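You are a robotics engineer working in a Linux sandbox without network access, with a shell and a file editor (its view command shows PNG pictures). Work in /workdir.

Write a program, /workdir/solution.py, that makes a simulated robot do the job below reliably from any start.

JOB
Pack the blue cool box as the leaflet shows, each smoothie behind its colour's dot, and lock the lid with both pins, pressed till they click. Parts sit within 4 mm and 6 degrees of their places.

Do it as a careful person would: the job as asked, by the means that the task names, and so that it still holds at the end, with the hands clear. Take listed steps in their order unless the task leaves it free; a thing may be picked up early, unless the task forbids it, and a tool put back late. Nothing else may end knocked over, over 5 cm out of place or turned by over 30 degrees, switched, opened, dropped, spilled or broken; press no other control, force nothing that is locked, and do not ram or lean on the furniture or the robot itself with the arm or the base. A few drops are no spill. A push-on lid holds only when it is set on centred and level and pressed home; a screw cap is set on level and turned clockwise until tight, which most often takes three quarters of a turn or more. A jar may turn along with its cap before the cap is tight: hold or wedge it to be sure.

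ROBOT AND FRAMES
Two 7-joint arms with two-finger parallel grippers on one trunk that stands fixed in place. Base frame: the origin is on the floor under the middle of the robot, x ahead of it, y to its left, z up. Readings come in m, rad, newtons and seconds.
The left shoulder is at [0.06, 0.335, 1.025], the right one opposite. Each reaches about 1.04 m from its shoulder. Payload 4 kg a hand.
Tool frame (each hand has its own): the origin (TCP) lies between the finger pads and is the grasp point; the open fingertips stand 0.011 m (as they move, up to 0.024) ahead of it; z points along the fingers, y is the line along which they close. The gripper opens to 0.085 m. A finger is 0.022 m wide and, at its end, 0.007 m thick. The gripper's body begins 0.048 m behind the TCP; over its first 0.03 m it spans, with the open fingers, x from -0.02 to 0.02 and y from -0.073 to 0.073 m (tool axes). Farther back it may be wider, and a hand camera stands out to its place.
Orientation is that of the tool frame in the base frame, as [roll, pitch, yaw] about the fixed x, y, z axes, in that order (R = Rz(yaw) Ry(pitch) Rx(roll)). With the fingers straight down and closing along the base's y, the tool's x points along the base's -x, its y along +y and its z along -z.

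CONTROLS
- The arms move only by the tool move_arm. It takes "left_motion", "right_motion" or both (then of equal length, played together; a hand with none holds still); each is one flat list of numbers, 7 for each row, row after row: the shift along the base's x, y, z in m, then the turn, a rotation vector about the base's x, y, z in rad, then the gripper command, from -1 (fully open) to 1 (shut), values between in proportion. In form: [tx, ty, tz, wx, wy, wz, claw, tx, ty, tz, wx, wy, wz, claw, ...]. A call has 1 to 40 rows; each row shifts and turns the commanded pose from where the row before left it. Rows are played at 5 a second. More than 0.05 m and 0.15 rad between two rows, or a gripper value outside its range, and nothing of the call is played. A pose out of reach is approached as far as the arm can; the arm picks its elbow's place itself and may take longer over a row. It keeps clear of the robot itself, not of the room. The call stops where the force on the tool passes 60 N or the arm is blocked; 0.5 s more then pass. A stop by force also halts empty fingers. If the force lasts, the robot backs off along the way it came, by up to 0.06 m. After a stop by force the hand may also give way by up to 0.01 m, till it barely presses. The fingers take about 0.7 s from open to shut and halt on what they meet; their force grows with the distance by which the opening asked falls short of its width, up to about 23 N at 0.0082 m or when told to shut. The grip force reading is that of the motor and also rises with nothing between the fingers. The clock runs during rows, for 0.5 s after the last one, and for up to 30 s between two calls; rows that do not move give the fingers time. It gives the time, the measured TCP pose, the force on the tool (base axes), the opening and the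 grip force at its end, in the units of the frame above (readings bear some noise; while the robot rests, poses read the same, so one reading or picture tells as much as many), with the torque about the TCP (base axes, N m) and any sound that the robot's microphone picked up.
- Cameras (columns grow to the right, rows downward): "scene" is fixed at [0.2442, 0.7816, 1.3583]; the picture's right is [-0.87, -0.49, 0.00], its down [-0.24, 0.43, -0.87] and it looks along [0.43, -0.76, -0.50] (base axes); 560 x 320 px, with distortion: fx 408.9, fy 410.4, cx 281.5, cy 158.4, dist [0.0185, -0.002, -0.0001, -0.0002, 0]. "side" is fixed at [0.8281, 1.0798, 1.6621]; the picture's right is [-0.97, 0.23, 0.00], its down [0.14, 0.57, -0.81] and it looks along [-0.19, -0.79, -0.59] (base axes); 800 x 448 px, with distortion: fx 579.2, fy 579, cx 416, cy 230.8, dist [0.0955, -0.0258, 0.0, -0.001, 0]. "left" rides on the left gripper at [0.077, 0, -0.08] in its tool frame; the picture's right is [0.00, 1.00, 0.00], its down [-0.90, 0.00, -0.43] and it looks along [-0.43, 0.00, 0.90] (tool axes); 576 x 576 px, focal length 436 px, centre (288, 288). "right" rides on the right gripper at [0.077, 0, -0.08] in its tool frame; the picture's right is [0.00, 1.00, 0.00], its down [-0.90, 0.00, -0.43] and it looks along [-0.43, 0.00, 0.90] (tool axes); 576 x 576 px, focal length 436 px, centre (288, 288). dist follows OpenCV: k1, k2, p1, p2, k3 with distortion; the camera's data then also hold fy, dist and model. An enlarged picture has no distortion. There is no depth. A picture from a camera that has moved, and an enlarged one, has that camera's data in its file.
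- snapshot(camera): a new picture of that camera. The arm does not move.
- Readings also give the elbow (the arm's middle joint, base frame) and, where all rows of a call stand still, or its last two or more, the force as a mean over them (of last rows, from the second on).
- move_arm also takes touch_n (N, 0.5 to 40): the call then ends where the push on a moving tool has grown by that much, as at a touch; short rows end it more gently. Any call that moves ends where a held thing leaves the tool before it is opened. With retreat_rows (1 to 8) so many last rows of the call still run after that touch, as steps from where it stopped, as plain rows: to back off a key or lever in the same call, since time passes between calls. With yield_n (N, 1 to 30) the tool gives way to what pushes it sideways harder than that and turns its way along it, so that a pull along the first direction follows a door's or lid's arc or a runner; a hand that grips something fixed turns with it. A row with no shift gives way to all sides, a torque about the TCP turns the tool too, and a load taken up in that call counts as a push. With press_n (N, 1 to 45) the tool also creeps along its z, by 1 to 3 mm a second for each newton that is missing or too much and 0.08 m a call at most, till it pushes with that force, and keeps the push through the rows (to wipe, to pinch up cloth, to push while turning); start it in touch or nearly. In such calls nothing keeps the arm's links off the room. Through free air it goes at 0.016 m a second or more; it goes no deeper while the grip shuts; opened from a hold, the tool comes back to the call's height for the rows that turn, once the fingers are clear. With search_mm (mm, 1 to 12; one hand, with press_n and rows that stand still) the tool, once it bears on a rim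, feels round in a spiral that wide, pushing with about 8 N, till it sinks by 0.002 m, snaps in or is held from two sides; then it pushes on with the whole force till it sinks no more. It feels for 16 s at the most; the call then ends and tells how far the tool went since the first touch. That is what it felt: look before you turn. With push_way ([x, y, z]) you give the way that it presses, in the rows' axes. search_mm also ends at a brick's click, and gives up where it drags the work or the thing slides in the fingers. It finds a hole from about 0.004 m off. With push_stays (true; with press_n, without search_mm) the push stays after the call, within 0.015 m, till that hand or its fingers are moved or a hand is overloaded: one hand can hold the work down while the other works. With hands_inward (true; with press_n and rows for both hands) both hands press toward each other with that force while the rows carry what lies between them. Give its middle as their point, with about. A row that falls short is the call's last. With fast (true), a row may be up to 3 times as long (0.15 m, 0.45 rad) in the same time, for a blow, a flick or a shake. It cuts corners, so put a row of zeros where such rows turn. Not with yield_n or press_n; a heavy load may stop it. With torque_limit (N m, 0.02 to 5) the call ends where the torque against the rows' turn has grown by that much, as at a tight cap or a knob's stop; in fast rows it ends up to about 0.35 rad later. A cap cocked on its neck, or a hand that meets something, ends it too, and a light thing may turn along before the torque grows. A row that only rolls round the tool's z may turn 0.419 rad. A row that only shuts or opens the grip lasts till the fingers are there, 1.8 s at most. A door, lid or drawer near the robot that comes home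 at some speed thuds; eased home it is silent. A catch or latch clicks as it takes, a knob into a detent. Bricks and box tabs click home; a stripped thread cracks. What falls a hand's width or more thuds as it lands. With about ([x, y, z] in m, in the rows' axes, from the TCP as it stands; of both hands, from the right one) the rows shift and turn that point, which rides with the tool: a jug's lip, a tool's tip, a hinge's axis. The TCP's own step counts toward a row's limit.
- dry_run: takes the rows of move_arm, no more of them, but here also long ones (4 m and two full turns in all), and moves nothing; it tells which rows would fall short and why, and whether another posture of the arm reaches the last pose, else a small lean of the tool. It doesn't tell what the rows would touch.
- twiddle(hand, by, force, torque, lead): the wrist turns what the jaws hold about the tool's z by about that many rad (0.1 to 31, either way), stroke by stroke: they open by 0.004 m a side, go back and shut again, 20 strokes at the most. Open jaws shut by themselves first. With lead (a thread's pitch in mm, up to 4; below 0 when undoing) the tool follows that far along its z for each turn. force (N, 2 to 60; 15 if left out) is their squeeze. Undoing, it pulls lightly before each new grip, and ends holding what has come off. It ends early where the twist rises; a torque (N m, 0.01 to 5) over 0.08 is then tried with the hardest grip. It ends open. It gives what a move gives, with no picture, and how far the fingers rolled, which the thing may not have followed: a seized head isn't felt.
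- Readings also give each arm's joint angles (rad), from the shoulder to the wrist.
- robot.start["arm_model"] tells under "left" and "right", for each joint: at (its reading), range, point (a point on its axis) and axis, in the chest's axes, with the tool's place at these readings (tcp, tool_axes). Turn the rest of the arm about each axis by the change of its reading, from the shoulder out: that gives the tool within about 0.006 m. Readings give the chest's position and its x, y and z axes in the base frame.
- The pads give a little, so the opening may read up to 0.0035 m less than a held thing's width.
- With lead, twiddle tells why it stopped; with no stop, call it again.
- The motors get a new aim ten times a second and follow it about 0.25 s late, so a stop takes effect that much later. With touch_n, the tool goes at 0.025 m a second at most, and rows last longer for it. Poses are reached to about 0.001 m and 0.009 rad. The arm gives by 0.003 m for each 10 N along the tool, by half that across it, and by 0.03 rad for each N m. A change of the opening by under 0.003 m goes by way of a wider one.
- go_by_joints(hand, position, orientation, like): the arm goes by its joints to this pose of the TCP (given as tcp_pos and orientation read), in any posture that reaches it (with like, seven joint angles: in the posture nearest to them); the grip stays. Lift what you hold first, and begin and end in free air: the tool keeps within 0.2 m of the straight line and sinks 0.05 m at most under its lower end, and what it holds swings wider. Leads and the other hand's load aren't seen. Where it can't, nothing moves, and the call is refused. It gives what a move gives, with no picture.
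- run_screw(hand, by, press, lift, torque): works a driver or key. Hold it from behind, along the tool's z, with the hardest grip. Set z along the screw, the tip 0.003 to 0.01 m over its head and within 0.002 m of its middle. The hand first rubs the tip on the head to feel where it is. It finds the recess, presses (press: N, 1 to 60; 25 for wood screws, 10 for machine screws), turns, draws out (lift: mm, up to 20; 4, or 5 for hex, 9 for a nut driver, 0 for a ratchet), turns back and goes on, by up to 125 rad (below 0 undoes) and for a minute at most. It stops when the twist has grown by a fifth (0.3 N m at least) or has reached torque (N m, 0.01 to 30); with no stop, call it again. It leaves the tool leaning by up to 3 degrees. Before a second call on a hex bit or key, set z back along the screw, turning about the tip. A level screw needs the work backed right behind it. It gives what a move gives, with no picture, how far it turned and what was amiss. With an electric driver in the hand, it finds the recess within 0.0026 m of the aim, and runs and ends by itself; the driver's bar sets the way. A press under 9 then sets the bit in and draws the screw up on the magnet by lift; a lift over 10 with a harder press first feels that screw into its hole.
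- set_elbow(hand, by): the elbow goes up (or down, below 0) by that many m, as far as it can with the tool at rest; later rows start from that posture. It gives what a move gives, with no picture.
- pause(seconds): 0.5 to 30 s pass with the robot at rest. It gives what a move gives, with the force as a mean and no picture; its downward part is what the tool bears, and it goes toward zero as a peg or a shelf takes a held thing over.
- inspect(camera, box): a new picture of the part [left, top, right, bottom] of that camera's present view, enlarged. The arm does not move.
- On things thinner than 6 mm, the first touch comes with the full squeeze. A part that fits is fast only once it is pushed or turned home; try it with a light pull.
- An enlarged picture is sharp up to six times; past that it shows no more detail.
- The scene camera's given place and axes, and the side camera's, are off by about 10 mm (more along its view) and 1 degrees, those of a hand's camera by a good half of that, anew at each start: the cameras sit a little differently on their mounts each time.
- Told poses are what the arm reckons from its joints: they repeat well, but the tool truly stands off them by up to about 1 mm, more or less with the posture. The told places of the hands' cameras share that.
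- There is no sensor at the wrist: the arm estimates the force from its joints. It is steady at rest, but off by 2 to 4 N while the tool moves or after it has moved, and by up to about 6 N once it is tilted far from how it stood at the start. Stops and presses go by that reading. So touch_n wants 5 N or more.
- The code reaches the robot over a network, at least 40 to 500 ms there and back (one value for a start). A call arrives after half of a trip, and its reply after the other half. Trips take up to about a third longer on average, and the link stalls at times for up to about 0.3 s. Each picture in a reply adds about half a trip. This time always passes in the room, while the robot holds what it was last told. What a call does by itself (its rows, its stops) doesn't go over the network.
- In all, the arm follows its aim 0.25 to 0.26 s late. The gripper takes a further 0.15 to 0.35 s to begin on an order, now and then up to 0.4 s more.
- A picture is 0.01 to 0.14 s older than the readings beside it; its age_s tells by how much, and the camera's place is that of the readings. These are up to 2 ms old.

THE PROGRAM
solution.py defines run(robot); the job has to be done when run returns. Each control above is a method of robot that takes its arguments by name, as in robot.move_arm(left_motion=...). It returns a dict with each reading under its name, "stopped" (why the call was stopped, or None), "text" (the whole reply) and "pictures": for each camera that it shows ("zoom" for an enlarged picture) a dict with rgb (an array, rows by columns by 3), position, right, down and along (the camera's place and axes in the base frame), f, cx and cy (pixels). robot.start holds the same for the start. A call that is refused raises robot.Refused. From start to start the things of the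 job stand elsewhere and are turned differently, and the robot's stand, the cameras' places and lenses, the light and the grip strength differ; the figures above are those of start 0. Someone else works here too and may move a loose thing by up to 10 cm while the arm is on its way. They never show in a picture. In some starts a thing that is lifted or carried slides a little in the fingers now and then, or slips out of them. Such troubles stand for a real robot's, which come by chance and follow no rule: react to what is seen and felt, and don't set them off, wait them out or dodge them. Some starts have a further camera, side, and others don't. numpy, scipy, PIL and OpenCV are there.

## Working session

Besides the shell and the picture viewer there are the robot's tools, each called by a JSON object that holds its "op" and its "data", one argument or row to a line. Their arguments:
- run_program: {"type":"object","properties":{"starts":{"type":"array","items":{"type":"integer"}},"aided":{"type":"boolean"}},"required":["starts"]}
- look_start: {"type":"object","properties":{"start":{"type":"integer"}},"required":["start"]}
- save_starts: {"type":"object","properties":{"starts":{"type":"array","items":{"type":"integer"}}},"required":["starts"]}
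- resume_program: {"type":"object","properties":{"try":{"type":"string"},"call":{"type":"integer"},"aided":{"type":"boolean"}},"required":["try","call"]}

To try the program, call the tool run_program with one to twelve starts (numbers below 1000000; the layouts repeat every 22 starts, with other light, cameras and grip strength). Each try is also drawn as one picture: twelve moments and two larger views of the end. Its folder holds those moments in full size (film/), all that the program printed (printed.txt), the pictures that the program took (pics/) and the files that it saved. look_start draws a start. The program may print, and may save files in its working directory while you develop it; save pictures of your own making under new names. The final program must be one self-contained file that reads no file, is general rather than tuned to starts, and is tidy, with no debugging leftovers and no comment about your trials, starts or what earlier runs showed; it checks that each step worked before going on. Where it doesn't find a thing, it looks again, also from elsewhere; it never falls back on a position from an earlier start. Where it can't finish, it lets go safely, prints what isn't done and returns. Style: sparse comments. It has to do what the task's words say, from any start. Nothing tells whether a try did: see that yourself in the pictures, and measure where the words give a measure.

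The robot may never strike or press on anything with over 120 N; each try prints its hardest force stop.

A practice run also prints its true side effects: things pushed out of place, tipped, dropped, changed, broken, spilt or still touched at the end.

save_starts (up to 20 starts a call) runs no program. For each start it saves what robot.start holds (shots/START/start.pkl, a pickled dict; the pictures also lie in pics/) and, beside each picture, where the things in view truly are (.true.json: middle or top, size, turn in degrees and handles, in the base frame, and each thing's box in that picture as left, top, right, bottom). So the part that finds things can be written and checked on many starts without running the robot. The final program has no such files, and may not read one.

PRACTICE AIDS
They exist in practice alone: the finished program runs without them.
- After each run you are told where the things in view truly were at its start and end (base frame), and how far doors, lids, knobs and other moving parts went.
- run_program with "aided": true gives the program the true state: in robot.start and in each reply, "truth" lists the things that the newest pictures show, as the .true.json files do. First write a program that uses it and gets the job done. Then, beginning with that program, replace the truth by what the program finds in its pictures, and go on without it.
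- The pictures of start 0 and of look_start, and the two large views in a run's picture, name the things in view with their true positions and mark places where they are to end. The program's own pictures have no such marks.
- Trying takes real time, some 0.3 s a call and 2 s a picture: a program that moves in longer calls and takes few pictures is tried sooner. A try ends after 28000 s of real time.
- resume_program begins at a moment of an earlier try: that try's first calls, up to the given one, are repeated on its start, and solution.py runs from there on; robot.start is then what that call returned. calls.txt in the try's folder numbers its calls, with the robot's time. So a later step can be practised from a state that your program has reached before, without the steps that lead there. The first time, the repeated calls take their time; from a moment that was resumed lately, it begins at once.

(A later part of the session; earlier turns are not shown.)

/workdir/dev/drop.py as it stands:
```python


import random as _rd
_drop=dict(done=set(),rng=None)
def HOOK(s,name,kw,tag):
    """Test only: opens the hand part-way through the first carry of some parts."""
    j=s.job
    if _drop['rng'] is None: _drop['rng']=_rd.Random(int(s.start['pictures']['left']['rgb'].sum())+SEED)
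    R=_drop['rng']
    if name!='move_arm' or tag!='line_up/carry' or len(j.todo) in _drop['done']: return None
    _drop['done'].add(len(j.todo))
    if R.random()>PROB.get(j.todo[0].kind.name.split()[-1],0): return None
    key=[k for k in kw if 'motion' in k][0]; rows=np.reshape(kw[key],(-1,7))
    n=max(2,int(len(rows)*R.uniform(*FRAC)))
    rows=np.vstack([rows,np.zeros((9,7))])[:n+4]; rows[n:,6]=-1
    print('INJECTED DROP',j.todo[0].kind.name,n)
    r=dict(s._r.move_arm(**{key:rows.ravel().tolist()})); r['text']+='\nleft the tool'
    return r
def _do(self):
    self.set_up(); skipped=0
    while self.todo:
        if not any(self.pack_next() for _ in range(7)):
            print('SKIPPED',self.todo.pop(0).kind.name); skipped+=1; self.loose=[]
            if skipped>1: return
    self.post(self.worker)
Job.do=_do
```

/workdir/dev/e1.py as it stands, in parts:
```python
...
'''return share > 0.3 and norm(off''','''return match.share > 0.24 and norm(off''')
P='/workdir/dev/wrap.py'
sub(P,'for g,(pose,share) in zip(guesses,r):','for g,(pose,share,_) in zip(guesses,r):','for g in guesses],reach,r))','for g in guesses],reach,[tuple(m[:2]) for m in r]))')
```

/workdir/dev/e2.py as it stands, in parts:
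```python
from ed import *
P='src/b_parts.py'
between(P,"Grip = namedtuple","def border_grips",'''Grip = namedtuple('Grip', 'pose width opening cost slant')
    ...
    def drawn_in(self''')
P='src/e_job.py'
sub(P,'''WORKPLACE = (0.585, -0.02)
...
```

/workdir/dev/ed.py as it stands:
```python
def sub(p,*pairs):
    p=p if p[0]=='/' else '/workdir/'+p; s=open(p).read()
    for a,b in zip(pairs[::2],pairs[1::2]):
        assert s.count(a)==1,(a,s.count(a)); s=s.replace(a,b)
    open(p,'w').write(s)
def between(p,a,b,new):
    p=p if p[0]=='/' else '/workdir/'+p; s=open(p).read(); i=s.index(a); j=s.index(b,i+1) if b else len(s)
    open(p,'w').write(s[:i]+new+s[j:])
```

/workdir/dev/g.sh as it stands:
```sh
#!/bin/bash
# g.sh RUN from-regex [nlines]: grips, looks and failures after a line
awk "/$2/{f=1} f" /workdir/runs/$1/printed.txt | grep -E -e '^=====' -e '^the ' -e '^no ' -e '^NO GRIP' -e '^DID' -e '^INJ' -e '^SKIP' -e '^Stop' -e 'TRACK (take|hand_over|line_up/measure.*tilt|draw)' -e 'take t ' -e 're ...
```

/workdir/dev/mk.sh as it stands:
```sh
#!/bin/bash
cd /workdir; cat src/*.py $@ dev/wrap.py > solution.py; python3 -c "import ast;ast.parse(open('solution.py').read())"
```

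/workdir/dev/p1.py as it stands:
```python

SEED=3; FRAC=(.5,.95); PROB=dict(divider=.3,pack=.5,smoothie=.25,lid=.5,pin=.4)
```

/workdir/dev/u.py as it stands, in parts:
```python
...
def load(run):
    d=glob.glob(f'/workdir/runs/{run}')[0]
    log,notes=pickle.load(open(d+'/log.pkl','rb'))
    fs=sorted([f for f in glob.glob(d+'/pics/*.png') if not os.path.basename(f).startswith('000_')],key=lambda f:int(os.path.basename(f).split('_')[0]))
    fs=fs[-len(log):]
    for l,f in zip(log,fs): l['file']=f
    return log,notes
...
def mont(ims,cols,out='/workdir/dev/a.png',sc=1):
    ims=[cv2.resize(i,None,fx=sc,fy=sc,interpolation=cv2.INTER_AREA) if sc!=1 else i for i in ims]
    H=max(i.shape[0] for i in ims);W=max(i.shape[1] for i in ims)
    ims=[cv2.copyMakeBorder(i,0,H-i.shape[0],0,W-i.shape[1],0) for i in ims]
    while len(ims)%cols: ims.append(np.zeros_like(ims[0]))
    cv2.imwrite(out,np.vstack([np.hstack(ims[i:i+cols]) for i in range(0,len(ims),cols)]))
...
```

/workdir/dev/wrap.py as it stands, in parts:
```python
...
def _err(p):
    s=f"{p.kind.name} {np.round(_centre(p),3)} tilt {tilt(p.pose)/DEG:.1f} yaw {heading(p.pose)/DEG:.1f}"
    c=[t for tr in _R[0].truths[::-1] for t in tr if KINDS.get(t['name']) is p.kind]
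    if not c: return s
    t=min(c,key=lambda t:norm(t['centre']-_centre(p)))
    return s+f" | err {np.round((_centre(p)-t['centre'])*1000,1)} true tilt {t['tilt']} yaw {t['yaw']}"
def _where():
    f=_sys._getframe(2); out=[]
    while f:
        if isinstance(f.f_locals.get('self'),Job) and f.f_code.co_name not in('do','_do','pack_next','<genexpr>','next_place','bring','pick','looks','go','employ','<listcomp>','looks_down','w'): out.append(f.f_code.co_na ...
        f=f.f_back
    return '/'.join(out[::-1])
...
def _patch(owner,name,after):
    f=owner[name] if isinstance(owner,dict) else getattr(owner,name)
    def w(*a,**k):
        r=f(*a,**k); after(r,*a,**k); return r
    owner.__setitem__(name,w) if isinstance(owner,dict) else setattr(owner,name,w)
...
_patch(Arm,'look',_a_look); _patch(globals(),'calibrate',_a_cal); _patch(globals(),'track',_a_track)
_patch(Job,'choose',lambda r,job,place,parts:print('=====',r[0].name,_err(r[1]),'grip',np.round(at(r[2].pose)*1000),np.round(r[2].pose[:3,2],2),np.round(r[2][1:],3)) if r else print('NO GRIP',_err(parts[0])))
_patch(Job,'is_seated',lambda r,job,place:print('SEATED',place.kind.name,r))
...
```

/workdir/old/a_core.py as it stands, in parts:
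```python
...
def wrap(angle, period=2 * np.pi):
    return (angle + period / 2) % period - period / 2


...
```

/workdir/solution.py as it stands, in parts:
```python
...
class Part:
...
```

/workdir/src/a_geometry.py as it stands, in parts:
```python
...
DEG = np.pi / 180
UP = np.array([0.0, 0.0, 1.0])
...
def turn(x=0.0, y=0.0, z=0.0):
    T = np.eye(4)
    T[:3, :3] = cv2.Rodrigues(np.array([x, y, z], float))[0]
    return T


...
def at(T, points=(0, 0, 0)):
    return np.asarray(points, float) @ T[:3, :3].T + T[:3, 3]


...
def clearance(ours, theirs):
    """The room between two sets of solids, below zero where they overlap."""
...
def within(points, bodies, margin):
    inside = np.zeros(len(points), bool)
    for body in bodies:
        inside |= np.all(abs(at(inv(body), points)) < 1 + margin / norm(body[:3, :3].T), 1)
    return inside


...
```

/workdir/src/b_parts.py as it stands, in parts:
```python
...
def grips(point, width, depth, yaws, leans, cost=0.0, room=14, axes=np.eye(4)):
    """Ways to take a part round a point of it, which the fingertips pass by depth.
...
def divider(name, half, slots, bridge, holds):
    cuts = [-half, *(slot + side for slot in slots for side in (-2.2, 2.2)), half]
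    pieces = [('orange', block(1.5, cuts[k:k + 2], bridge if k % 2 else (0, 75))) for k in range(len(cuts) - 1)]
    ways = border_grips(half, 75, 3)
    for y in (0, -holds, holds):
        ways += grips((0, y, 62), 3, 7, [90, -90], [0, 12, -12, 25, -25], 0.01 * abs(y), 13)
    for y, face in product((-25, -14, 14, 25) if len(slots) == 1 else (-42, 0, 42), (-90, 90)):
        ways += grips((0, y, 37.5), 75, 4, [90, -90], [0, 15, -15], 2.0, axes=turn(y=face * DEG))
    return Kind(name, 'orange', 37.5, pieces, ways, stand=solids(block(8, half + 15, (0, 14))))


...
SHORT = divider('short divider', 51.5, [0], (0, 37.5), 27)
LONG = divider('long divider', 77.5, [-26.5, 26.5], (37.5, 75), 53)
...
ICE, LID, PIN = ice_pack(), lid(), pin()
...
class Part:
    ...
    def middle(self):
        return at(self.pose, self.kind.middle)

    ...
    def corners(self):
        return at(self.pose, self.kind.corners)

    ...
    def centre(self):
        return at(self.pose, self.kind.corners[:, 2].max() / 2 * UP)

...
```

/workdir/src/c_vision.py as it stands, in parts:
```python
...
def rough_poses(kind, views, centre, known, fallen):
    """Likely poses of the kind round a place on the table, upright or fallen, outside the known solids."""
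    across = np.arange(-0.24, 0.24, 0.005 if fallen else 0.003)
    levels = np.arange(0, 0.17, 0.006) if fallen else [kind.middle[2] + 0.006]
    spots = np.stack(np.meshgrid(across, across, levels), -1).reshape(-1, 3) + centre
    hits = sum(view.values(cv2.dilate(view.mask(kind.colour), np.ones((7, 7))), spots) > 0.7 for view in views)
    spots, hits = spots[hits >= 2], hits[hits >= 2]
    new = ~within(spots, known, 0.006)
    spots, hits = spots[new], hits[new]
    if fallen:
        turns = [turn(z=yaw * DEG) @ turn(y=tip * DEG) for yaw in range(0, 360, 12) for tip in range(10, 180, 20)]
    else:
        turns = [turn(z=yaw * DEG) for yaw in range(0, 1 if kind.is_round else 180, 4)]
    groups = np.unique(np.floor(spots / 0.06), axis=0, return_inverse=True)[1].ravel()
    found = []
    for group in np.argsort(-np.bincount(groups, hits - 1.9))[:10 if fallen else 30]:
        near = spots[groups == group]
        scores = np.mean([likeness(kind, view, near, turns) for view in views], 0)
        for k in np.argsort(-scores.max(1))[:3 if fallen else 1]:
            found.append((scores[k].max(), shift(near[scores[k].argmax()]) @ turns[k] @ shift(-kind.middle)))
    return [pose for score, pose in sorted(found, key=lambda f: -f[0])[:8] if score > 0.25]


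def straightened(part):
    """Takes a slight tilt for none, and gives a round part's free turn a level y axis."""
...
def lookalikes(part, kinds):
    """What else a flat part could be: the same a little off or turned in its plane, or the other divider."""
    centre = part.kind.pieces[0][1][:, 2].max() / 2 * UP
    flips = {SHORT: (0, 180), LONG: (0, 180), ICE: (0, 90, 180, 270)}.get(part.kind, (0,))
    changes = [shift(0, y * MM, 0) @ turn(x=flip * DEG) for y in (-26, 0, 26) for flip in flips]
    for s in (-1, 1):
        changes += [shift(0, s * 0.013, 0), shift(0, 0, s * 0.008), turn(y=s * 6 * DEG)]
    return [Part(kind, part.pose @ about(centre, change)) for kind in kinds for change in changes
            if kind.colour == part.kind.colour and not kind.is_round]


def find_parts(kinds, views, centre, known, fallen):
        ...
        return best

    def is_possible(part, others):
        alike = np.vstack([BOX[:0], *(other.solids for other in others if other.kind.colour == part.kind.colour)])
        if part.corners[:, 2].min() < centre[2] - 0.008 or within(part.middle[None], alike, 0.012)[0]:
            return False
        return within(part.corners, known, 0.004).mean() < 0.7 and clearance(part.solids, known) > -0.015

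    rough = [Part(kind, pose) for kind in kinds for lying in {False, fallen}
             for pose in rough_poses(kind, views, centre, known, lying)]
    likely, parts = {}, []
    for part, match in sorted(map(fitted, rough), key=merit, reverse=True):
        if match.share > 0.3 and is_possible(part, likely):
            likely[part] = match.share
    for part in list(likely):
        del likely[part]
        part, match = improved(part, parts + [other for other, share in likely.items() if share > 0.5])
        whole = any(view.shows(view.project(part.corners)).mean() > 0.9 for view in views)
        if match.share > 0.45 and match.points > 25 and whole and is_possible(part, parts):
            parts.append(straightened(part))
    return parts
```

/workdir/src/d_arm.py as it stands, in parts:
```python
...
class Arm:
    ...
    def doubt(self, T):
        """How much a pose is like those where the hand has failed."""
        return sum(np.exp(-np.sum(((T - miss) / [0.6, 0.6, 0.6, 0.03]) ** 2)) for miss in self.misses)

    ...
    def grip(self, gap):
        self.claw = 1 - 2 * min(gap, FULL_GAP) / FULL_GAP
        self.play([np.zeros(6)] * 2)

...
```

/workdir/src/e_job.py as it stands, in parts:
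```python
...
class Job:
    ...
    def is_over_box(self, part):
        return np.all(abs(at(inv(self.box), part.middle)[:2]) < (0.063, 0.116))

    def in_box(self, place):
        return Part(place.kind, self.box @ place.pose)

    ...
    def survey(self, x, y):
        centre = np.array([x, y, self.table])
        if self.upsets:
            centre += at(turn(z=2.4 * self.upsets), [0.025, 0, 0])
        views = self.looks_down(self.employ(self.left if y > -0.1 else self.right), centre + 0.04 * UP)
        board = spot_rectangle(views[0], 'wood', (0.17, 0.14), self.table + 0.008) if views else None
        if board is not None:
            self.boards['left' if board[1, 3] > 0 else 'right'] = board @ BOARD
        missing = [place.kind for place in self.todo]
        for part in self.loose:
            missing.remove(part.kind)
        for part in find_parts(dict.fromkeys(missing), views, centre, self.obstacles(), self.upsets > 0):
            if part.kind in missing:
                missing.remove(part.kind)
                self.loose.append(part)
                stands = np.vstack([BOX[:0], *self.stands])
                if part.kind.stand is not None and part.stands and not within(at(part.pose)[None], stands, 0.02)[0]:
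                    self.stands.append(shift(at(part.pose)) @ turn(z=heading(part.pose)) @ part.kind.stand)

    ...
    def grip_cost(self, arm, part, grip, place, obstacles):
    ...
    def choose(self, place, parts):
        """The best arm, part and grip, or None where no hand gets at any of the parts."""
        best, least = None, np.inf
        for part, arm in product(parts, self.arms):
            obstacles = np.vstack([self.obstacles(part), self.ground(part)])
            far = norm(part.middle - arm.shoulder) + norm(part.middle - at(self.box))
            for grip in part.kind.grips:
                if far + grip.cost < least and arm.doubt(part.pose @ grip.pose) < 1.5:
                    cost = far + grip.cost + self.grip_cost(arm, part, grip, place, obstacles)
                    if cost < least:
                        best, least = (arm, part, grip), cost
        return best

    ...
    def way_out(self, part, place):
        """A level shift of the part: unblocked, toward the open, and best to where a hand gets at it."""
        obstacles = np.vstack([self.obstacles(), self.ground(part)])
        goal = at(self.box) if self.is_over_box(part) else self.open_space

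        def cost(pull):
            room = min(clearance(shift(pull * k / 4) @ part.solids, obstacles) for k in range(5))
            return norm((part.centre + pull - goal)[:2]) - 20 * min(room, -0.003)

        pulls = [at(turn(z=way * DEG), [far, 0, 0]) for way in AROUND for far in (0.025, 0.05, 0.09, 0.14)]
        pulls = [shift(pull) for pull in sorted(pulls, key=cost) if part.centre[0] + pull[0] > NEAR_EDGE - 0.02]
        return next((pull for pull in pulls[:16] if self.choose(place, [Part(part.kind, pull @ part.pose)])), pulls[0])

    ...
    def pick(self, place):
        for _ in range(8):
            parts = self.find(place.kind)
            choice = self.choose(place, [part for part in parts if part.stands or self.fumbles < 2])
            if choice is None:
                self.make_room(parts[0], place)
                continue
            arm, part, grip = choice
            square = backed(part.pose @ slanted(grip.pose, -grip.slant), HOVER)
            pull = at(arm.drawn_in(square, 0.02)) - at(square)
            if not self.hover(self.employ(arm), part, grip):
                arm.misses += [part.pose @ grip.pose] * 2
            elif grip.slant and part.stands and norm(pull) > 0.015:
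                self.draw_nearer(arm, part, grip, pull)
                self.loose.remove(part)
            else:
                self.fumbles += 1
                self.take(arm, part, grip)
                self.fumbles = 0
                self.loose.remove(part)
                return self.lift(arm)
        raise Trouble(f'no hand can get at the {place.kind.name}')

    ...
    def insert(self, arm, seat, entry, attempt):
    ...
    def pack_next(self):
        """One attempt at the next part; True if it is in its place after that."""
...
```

```bash
cd /workdir && python3 - <<'E'
import sys; sys.path.insert(0,'dev')
from ed import *
sub('dev/wrap.py',"_patch(Job,'choose',lambda r,job,place,parts:print(","_patch(Job,'choose',lambda r,job,place,parts:None if 'way_out' in _where() else print(","print('NO GRIP',_err(parts[0]))","print('NO GRIP',parts and _err(parts[0]))")
E
for s in 2 7; do dev/g.sh 016_start$s 'INJECTED' 22 | grep -v -e insert -e line_up; echo; done; dev/g.sh 016_start4 'INJECTED' 12; for s in 11 16 18 4 2 7; do echo "$s: $(grep -E '^(INJ|FIND)' runs/016_start$s/printed.txt | grep -A4 INJ | sed -E 's/ fallen.*//; s/FIND .([0-9]+).*/\1/; s/INJECTED DROP//' | tr '\n' ' ')"; done
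```

```text
INJECTED DROP short 13
the short slipped out of the left hand
NO GRIP short [0.599 0.111 0.776] tilt 11.9 yaw -85.7 | err [-15.2 1.3 -15.2] T 90 yaw -89.0
===== left short [0.609 0.064 0.742] tilt 89.6 yaw 0.5 | err [-5.6 0.8 1.1] T 90 yaw -89.0 grip [-11. 25. 38.] [1. -0. -0.] [0.075 0.085 2. 0. ]
 take/reach_for [43] share 0.72 moved [3.5 0.5 0. ] [-0. -0. -0.2] t89.6 y0.3 err [-2.1 1.3 1.1] T 90 yaw -89.0
 #166 l take/reach_for [0.6144, 0.0845, 0.817] F [-0.7, -0.1, 1.7] gap 0.0851 {'touch_n': 8} ["stopped in row 3 TOUCH
the fingers met something at the short
===== right short [0.61 0.064 0.741] tilt 90.2 yaw 0.4 | err [-4.9 0.6 0.4] T 90 yaw -89.0 grip [-11. -14. 38.] [1. -0. 0.] [0.075 0.085 2. 0. ]
 take/reach_for [51] share 0.88 moved [4. -0.3 0. ] [0. 0. 0.6] t90.2 y0.9 err [-0.9 0.3 0.4] T 90 yaw -89.0
 #195 r take/reach_for [0.6211, 0.0501, 0.8215] F [-2.3, -0.6, 1.7] gap 0.0851 {'touch_n': 8} ["stopped in row 3 TOUCH
the fingers met something at the short

INJECTED DROP short 10
the short slipped out of the left hand
NO GRIP short [0.591 0.131 0.759] tilt 71.5 yaw -89.6 | err [-0.3 -0.9 -2.1] T 71 yaw -180.0
===== left short [0.593 0.129 0.745] tilt 100.1 yaw -86.9 | err [-0.4 -2.4 -1.2] T 98 yaw -177.0 grip [-11. 25. 38.] [1. -0. 0.] [0.075 0.085 2. 0. ]
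 take/reach_for [37] share 0.73 moved [-1.1 -0.1 0. ] [0. 0. -0.2] t100.1 y-87.1 err [-0.6 -1.3 -1.2] T 98 yaw -177.0
 #148 l take [0.6201, 0.1179, 0.7663] F [1.2, -13.4, 13.5] gap 0.0493 
 #149 l take [0.6207, 0.1151, 0.7687] F [0.6, -2.9, 0.2] gap 0.0853 
 #150 l take [0.6167, 0.1243, 0.7946] F [1.7, -1.6, -1.0] gap 0.0853 
the fingers did not get the short
===== left short [0.592 0.13 0.745] tilt 100.1 yaw -85.7 | err [-0.5 -1.3 -1. ] T 97 yaw -176.0 grip [-11. -25. 38.] [1. -0. 0.] [0.075 0.085 2. 0. ]
 take/reach_for [45] share 0.83 moved [-0.6 -0.1 0. ] [-0. -0. -0.1] t100.1 y-85.8 err [-0.7 -0.7 -1. ] T 97 yaw -176.0
 #177 l take [0.5682, 0.1129, 0.7662] F [0.6, -16.0, 14.7] gap 0.0412 
 #178 l take [0.5671, 0.1081, 0.7682] F [0.6, -2.1, 0.4] gap 0.0853 
 #179 l take [0.566, 0.1203, 0.795] F [0.2, -2.4, -0.7] gap 0.0853 
the fingers did not get the short

INJECTED DROP ice 11
the ice slipped out of the left hand
===== left ice [0.584 0.029 0.849] tilt 67.4 yaw -173.8 | err [2.1 -0.7 -1.1] T 67 yaw 39.0 grip [-9. 7. 116.] [0.22 -0.45 -0.86] [0.016 0.038 1.819 -27. ]
 take/reach_for [47] share 0.49 moved [-2.4 0.4 0. ] [-0. 0. -0.4] t67.4 y-174.2 err [4.5 -0.9 -1.1] T 67 yaw 39.0
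 #184 l take/reach_for [0.5236, 0.0216, 0.8907] F [-2.7, -2.1, 3.0] gap 0.0387 {'touch_n': 8} ["stopped in row 9 TOUCH
the fingers met something at the ice
===== left ice [0.583 0.035 0.848] tilt 66.0 yaw -172.4 | err [1.1 -0.6 -0.8] T 66 yaw 39.0 grip [-9. 7. 116.] [0.22 -0.45 -0.86] [0.016 0.038 1.819 27. ]
 take/reach_for [58] share 0.66 moved [-0.3 0.3 0. ] [0. -0. -0.1] t66.0 y-172.4 err [1.4 -0.9 -0.8] T 66 yaw 39.0
 #220 l take/reach_for [0.5228, 0.0271, 0.8904] F [-2.5, -1.5, 0.9] gap 0.038 {'touch_n': 8} ["stopped in row 10 TOUCH
the fingers met something at the ice
11:  short divider 16 29 32 35 38 --  ice pack 12 183 186 189 192 
16:  short divider 15 29 32 35 38 --  long divider 13 283 286 289 292 
18:  short divider 14 23 26  long divider 11 62 65 68 71 --  ice pack 11 208 211  ice pack 9 225 242 250 270 
4:  ice pack 11 41 44 52 55 
2:  short divider 13 29 32 35 40 
7:  short divider 10 29 34 42 50 
```

```bash
cd /workdir && cat > dev/m.py <<'E'
# m.py cols scale RUN:i,j,k ... : montage over several runs
from u import *
import sys
ims=[]
for a in sys.argv[3:]:
    run,k=a.split(':'); log,_=load(run)
    for i in map(int,k.split(',')):
        im=(255*(cv2.imread(log[i]['file'])/255)**.8).astype(np.uint8); cv2.putText(im,f"{run[9:]}:{i} {log[i]['cam']} {log[i]['tag']}",(4,20),0,.7,(0,255,255),2); ims.append(im)
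mont(ims,int(sys.argv[1]),sc=float(sys.argv[2]))
E
python3 dev/m.py 4 .62 016_start11:26,33 016_start16:26,33 016_start18:59,66 016_start4:45,47 016_start2:33,43 016_start7:30,37
```

```text
(no output)
```

View /workdir/dev/a.png

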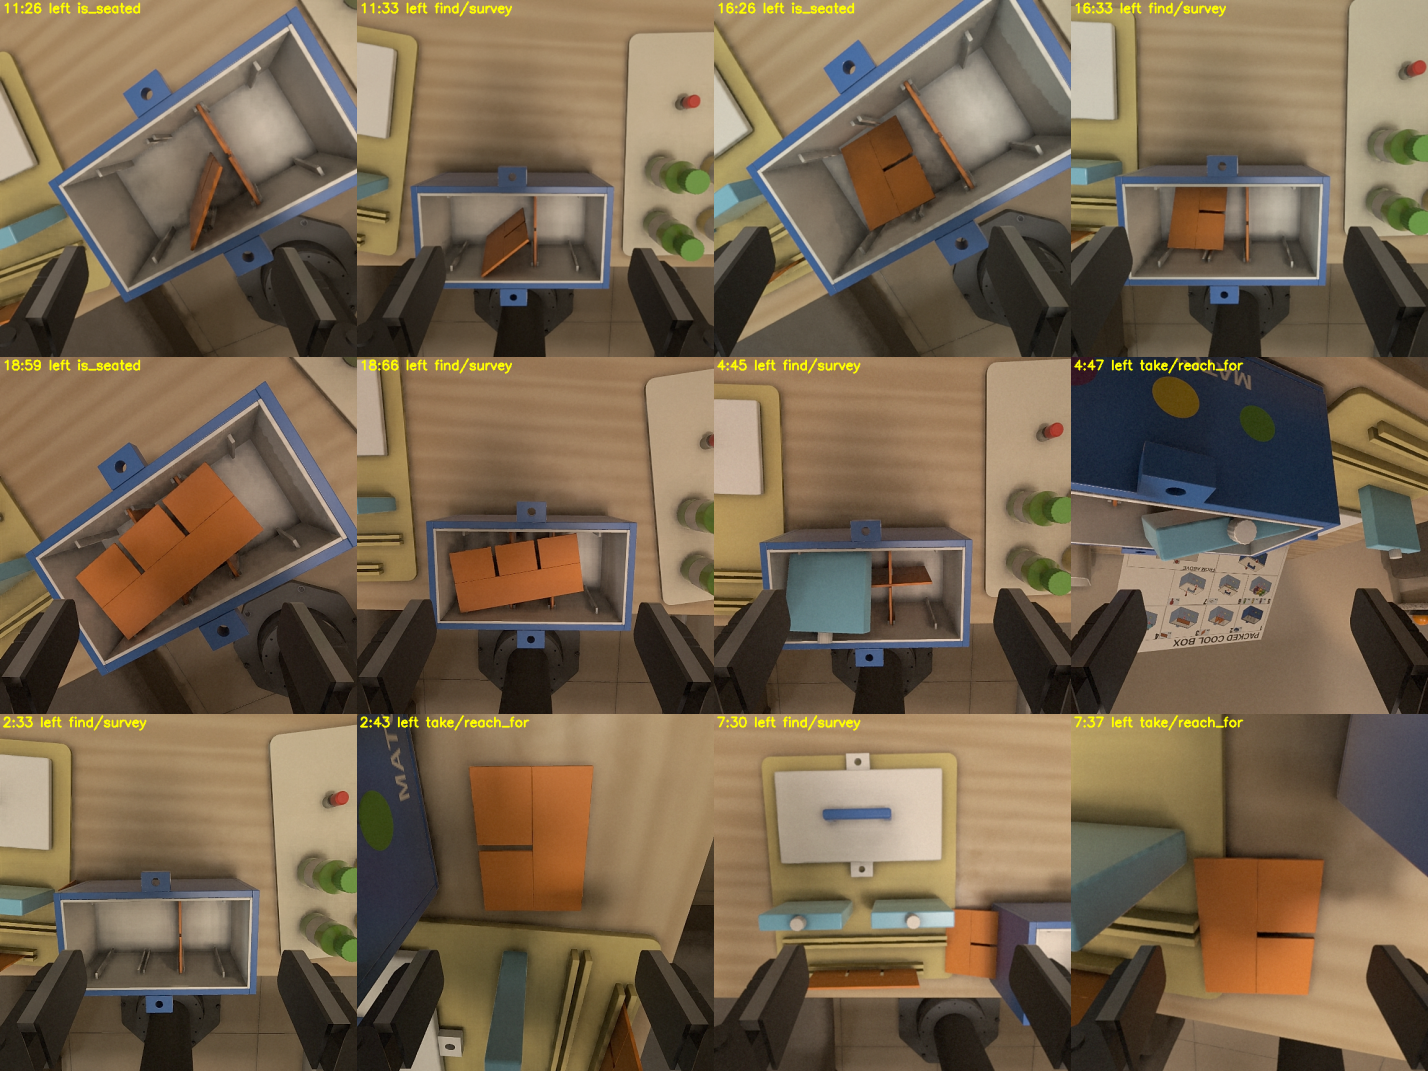

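```bash
cd /workdir && for s in 16 18; do grep -E "^(NO GRIP|DID drag|FIND| FOUND.*(short|long).*)" runs/016_start$s/printed.txt | grep -v "true tilt [345] " | sed -E 's/  */ /g' | uniq | sed -n '2,16p' | cut -c1-130; done; cat dev/t18.py; python3 - <<'E'
import sys; sys.path.insert(0,'dev')
from u import *
for r,i in(('016_start11',33),('016_start16',33),('016_start18',66),('016_start18',85),('016_start2',30)):
    log,_=load(r); print(r,[(t['name'][:5],t['centre'],t['tilt'],t['yaw'],t['foot_top_z']) for t in log[i]['truth'] if 'divider' in t['name'] and t['tilt']>6])
E
```

```text
FIND [29, 30, 31] fallen 39.2s
FIND [32, 33, 34] fallen 28.7s
 FOUND short divider [0.588 0.023 0.776] tilt 90.7 yaw -93.1 | err [ 0.5 -0.1 -1.2] true tilt 90 yaw -3.0
NO GRIP short divider [0.588 0.023 0.776] tilt 90.7 yaw -93.1 | err [ 0.5 -0.1 -1.2] true tilt 90 yaw -3.0
NO GRIP short divider [ 0.588 -0.002 0.776] tilt 90.7 yaw -93.1 | err [ 0.5 -25.1 -1.2] true tilt 90 yaw -3.0
NO GRIP short divider [0.588 0.048 0.776] tilt 90.7 yaw -93.1 | err [ 0.5 24.9 -1.2] true tilt 90 yaw -3.0
NO GRIP short divider [0.576 0.001 0.776] tilt 90.7 yaw -93.1 | err [-12. -21.8 -1.2] true tilt 90 yaw -3.0
NO GRIP short divider [0.576 0.045 0.776] tilt 90.7 yaw -93.1 | err [-12. 21.5 -1.2] true tilt 90 yaw -3.0
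NO GRIP short divider [0.601 0.001 0.776] tilt 90.7 yaw -93.1 | err [ 13. -21.8 -1.2] true tilt 90 yaw -3.0
NO GRIP short divider [0.601 0.045 0.776] tilt 90.7 yaw -93.1 | err [13. 21.5 -1.2] true tilt 90 yaw -3.0
NO GRIP short divider [0.567 0.01 0.776] tilt 90.7 yaw -93.1 | err [-21.2 -12.6 -1.2] true tilt 90 yaw -3.0
NO GRIP short divider [0.567 0.035 0.776] tilt 90.7 yaw -93.1 | err [-21.2 12.4 -1.2] true tilt 90 yaw -3.0
DID drag
FIND [35, 36, 37] fallen 37.5s
FIND [38, 39, 40] fallen 17.3s
FIND [23, 24, 25] fallen 38.3s
FIND [26, 27, 28] fallen 31.3s
 FOUND short divider [0.586 0.013 0.775] tilt 90.0 yaw 90.9 | err [ 0.8 0.9 -0.6] true tilt 90 yaw -179.0
FIND [62, 63, 64] fallen 34.7s
FIND [65, 66, 67] fallen 33.3s
 FOUND long divider [ 0.584 -0.003 0.833] tilt 90.6 yaw -171.0 | err [ 1.1 -0. -0.6] true tilt 91 yaw -81.0
NO GRIP long divider [ 0.584 -0.003 0.833] tilt 90.6 yaw -171.0 | err [ 1.1 -0. -0.6] true tilt 91 yaw -81.0
NO GRIP long divider [ 0.584 -0.028 0.833] tilt 90.6 yaw -171.0 | err [ 1.1 -25. -0.6] true tilt 91 yaw -81.0
NO GRIP long divider [ 0.597 -0.025 0.833] tilt 90.6 yaw -171.0 | err [ 13.6 -21.7 -0.6] true tilt 91 yaw -81.0
DID drag
FIND [68, 69, 70] fallen 36.1s
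FIND [71, 72, 73] fallen 30.8s
FIND [74, 75, 76] fallen 12.1s
FIND [77, 78, 79] fallen 17.4s
FIND [80, 81, 82] fallen 16.5s
from t14 import *
import inspect
src=open('/workdir/src/c_vision.py').read(); src=src[src.index('def find_parts'):]
src=src.replace("            likely[part] = match.share\n","            likely[part] = match.share; print('L',part.kind.name,np.round(part.middle,3),round(tilt(part.pose)/DEG),np.round(match[1:],2))\n").replace("        whole =","        print('  B',part.kind.name,np.round(part.middle,3),round(tilt(part.pose)/DEG),np.round(match[1:],2))\n        whole =")
exec(src)
ims=[]
for run in sys.argv[1:]:
    run,_,only=run.partition(':'); log,notes=load(run)
    js=[j for j,n in enumerate(notes) if n[0]=='find' and n[2][0]==int(only)]
    _,kinds,idx,centre,known,fallen,old=notes[js[0]]; fallen=notes[js[-1]][5]
    vs=views(log,notes,js[0],idx); r=find_parts([BYNAME[k] for k in kinds],vs,centre,known,fallen)
    for p in r: print('  ',p.kind.name,np.round(p.middle,3),err(p,truth_for(log,idx)))
    ims+=[overlay(v,[(p.pose,p.kind.edges) for p in r],covers=[known]) for v in vs]
mont(ims,3)
016_start11 [('short', [0.565, -0.002, 0.804], 90, 40.0, [0.753, 0.855])]
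016_start16 [('short', [0.588, 0.023, 0.777], 90, -3.0, [0.753, 0.801])]
016_start18 [('long ', [0.583, -0.003, 0.834], 91, -81.0, [0.824, 0.845])]
016_start18 [('long ', [0.577, -0.018, 0.829], 90, -85.0, [0.828, 0.831])]
016_start2 [('short', [0.614, 0.11, 0.791], 90, -89.0, [0.74, 0.841])]
```

```bash
cd /workdir && python3 - <<'E'
import sys; sys.path.insert(0,'dev')
from ed import *
J='src/e_job.py'; V='src/c_vision.py'; P='src/b_parts.py'
sub(V,"""        if part.corners[:, 2].min() < centre[2] - 0.008 or within(part.middle[None], alike, 0.012)[0]:
            return False
        return within(part.corners, known, 0.004).mean() < 0.7 and clearance(part.solids, known) > -0.015
""","""        sunk = part.corners[:, 2].min() < centre[2] - 0.008 or clearance(part.solids, known) < -0.015
        return not sunk and not within(part.middle[None], alike, 0.012)[0]
""",
"""    flips = {SHORT: (0, 180), LONG: (0, 180), ICE: (0, 90, 180, 270)}.get(part.kind, (0,))
""","""    flips = (0,) if part.kind is LID else (0, 90, 180, 270)
""",
"""        turns = [turn(z=yaw * DEG) @ turn(y=tip * DEG) for yaw in range(0, 360, 12) for tip in range(10, 180, 20)]
""","""        is_slab = kind in (SHORT, LONG, ICE)
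        tips, rolls = (range(10, 91, 20), range(0, 180, 30)) if is_slab else (range(10, 180, 20), [0])
        turns = [turn(z=yaw * DEG) @ turn(y=tip * DEG) @ turn(x=roll * DEG)
                 for yaw, tip, roll in product(range(0, 360, 12), tips, rolls) if tip != 90 or not roll]
""")
sub(P,"""    for y, face in product((-25, -14, 14, 25) if len(slots) == 1 else (-42, 0, 42), (-90, 90)):
        ways += grips((0, y, 37.5), 75, 4, [90, -90], [0, 15, -15], 2.0, axes=turn(y=face * DEG))
""","""    for y, face, room in product((-25, -14, 14, 25) if len(slots) == 1 else (-42, 0, 42), (-90, 90), (10, 5)):
        ways += grips((0, y, 37.5), 75, 4, [90, -90], [0, 15, -15, 28, -28], 3.5 - 0.15 * room, room,
                      turn(y=face * DEG))
""")
sub(J,"""            if part.kind in missing:
""","""            if part.kind in missing and not self.is_packed(part):
""",
"""    def in_box(self, place):""",'''    def is_packed(self, part):
        """True for a sighting that lies inside a packed part of its colour."""
        return any(within((part.centre + 0.012 * UP)[None], self.in_box(place).solids, 0.004)[0]
                   for place in self.packed if place.kind.colour == part.kind.colour)

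    def in_box(self, place):''',
"for far in (0.025, 0.05, 0.09, 0.14)]","for far in lengths]",
"        goal = at(self.box) if self.is_over_box(part) else self.open_space\n",
"""        if self.is_over_box(part):
            goal, lengths = at(self.box), (0.005, 0.009, 0.014, 0.025)
        else:
            goal, lengths = self.open_space, (0.025, 0.05, 0.09, 0.14)
""","pulls[:16]","pulls[:30]",
"""            for grip in part.kind.grips:
                if far + grip.cost < least and arm.doubt(part.pose @ grip.pose) < 1.5:
                    cost = far + grip.cost + self.grip_cost(arm, part, grip, place, obstacles)
""","""            for grip in part.kind.grips:
                cost = far + grip.cost + (0 if part.stands else 0.06 * abs(grip.slant))
                if cost < least and arm.doubt(part.pose @ grip.pose) < 1.5:
                    cost += self.grip_cost(arm, part, grip, place, obstacles)
""",
"""            choice = self.choose(place, [part for part in parts if part.stands or self.fumbles < 2])
""","""            patience = 3 if self.is_over_box(parts[0]) else 2
            choice = self.choose(place, [part for part in parts if part.stands or self.fumbles < patience])
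""")
sub('dev/drop.py',"        if not any(self.pack_next() for _ in range(7)):\n","        _drop['lost']=0\n        if not any(self.pack_next() for _ in range(7) if _drop['lost']<2):\n",
"Job.do=_do\n","""Job.do=_do
_pick=Job.pick
def w(self,place):
    try: return _pick(self,place)
    except Trouble as t:
        _drop['lost']+=str(t).startswith('no '); raise
Job.pick=w
""")
E
cd dev && OMP_NUM_THREADS=1 timeout 570 python3 t17.py '016_start11:32,38' '016_start16:32,286' '016_start18:65,71' '016_start2:29,32' '016_start4:44' '014_start27:60,63' '014_start12:144' '014_start24:86' 2>&1 | cut -c1-250
```

```text
016_start11 32 F [ 0.64218747 -0.04490412] n=5 29s BAD pin [ 0.718 -0.264  0.825] err [-37.   -3.4  58.6] tilt 60.4/0
016_start16 32 F [ 0.64218747 -0.04490412] n=5 35s BAD short divider [ 0.585 -0.045  0.79 ] err [-2.4  0.6 -0. ] tilt 179.9/0 dyaw -0.3
016_start16 286 F [ 0.65993564 -0.03508543] n=3 27s MISS long divider [0.607, 0.006, 0.813] tilt 17
016_start2 32 F [ 0.64218747 -0.04490412] n=4 28s BAD pin [ 0.762 -0.26   0.764] err [-3.8  0.3 -1.6] tilt 0.0/0 | BAD short divider [ 0.585 -0.043  0.79 ] err [-4.7  1.2 -0.4] tilt 179.9/0 dyaw -0.9 | MISS short divider [0.614, 0.11, 0.791] tilt 90
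014_start27 63 F [ 0.62848304 -0.04218918] n=4 31s BAD long divider [ 0.613 -0.046  0.79 ] err [380.  -42.6 741. ] tilt 179.6/94 dyaw -20.3
13 surveys 5 with remarks
```

```bash
cd /workdir && python3 - <<'E'
import sys; sys.path.insert(0,'dev')
from ed import *
V='src/c_vision.py'
sub(V,"""    rough = [Part(kind, pose) for kind in kinds""","""    def is_borne(part):
        support = np.vstack([known, *(other.solids for other in parts if other is not part)])
        return part.corners[:, 2].min() < centre[2] + 0.035 or clearance(part.solids, support) < 0.008

    rough = [Part(kind, pose) for kind in kinds""",
"""            parts.append(straightened(part))
    return parts
""","""            parts.append(straightened(part))
    return [part for part in parts if is_borne(part)]
""")
sub('dev/drop.py',"            if skipped>1: return\n","            return\n")
E
dev/mk.sh dev/p1.py dev/drop.py; cd dev; OMP_NUM_THREADS=1 timeout 250 python3 t19.py 6 0 3 5; cd ..; python3 - <<'E'
import solution as s, inspect
print(s._where())
E
```

```text
short divider 0.9s
    3 l75 r3
    2 slide_box drag l75 r3 slide_box
    1 l3
ice pack 0.7s
    3 l16 r20 l16
    1 l16
    1 slide_box drag l16 r20 l16 slide_box
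    1 slide_box l16 r20 l16 slide_box
purple smoothie 1.3s
    2 l30s-18 r44 l30
    1 r30
    1 drag r44 l30
    1 slide_box r44 l30 slide_box
    1 r44 l30Traceback (most recent call last):
  File "<stdin>", line 2, in <module>
  File "/workdir/solution.py", line 1519, in _where
    f=_sys._getframe(2); out=[]
ValueError: call stack is not deep enough
```

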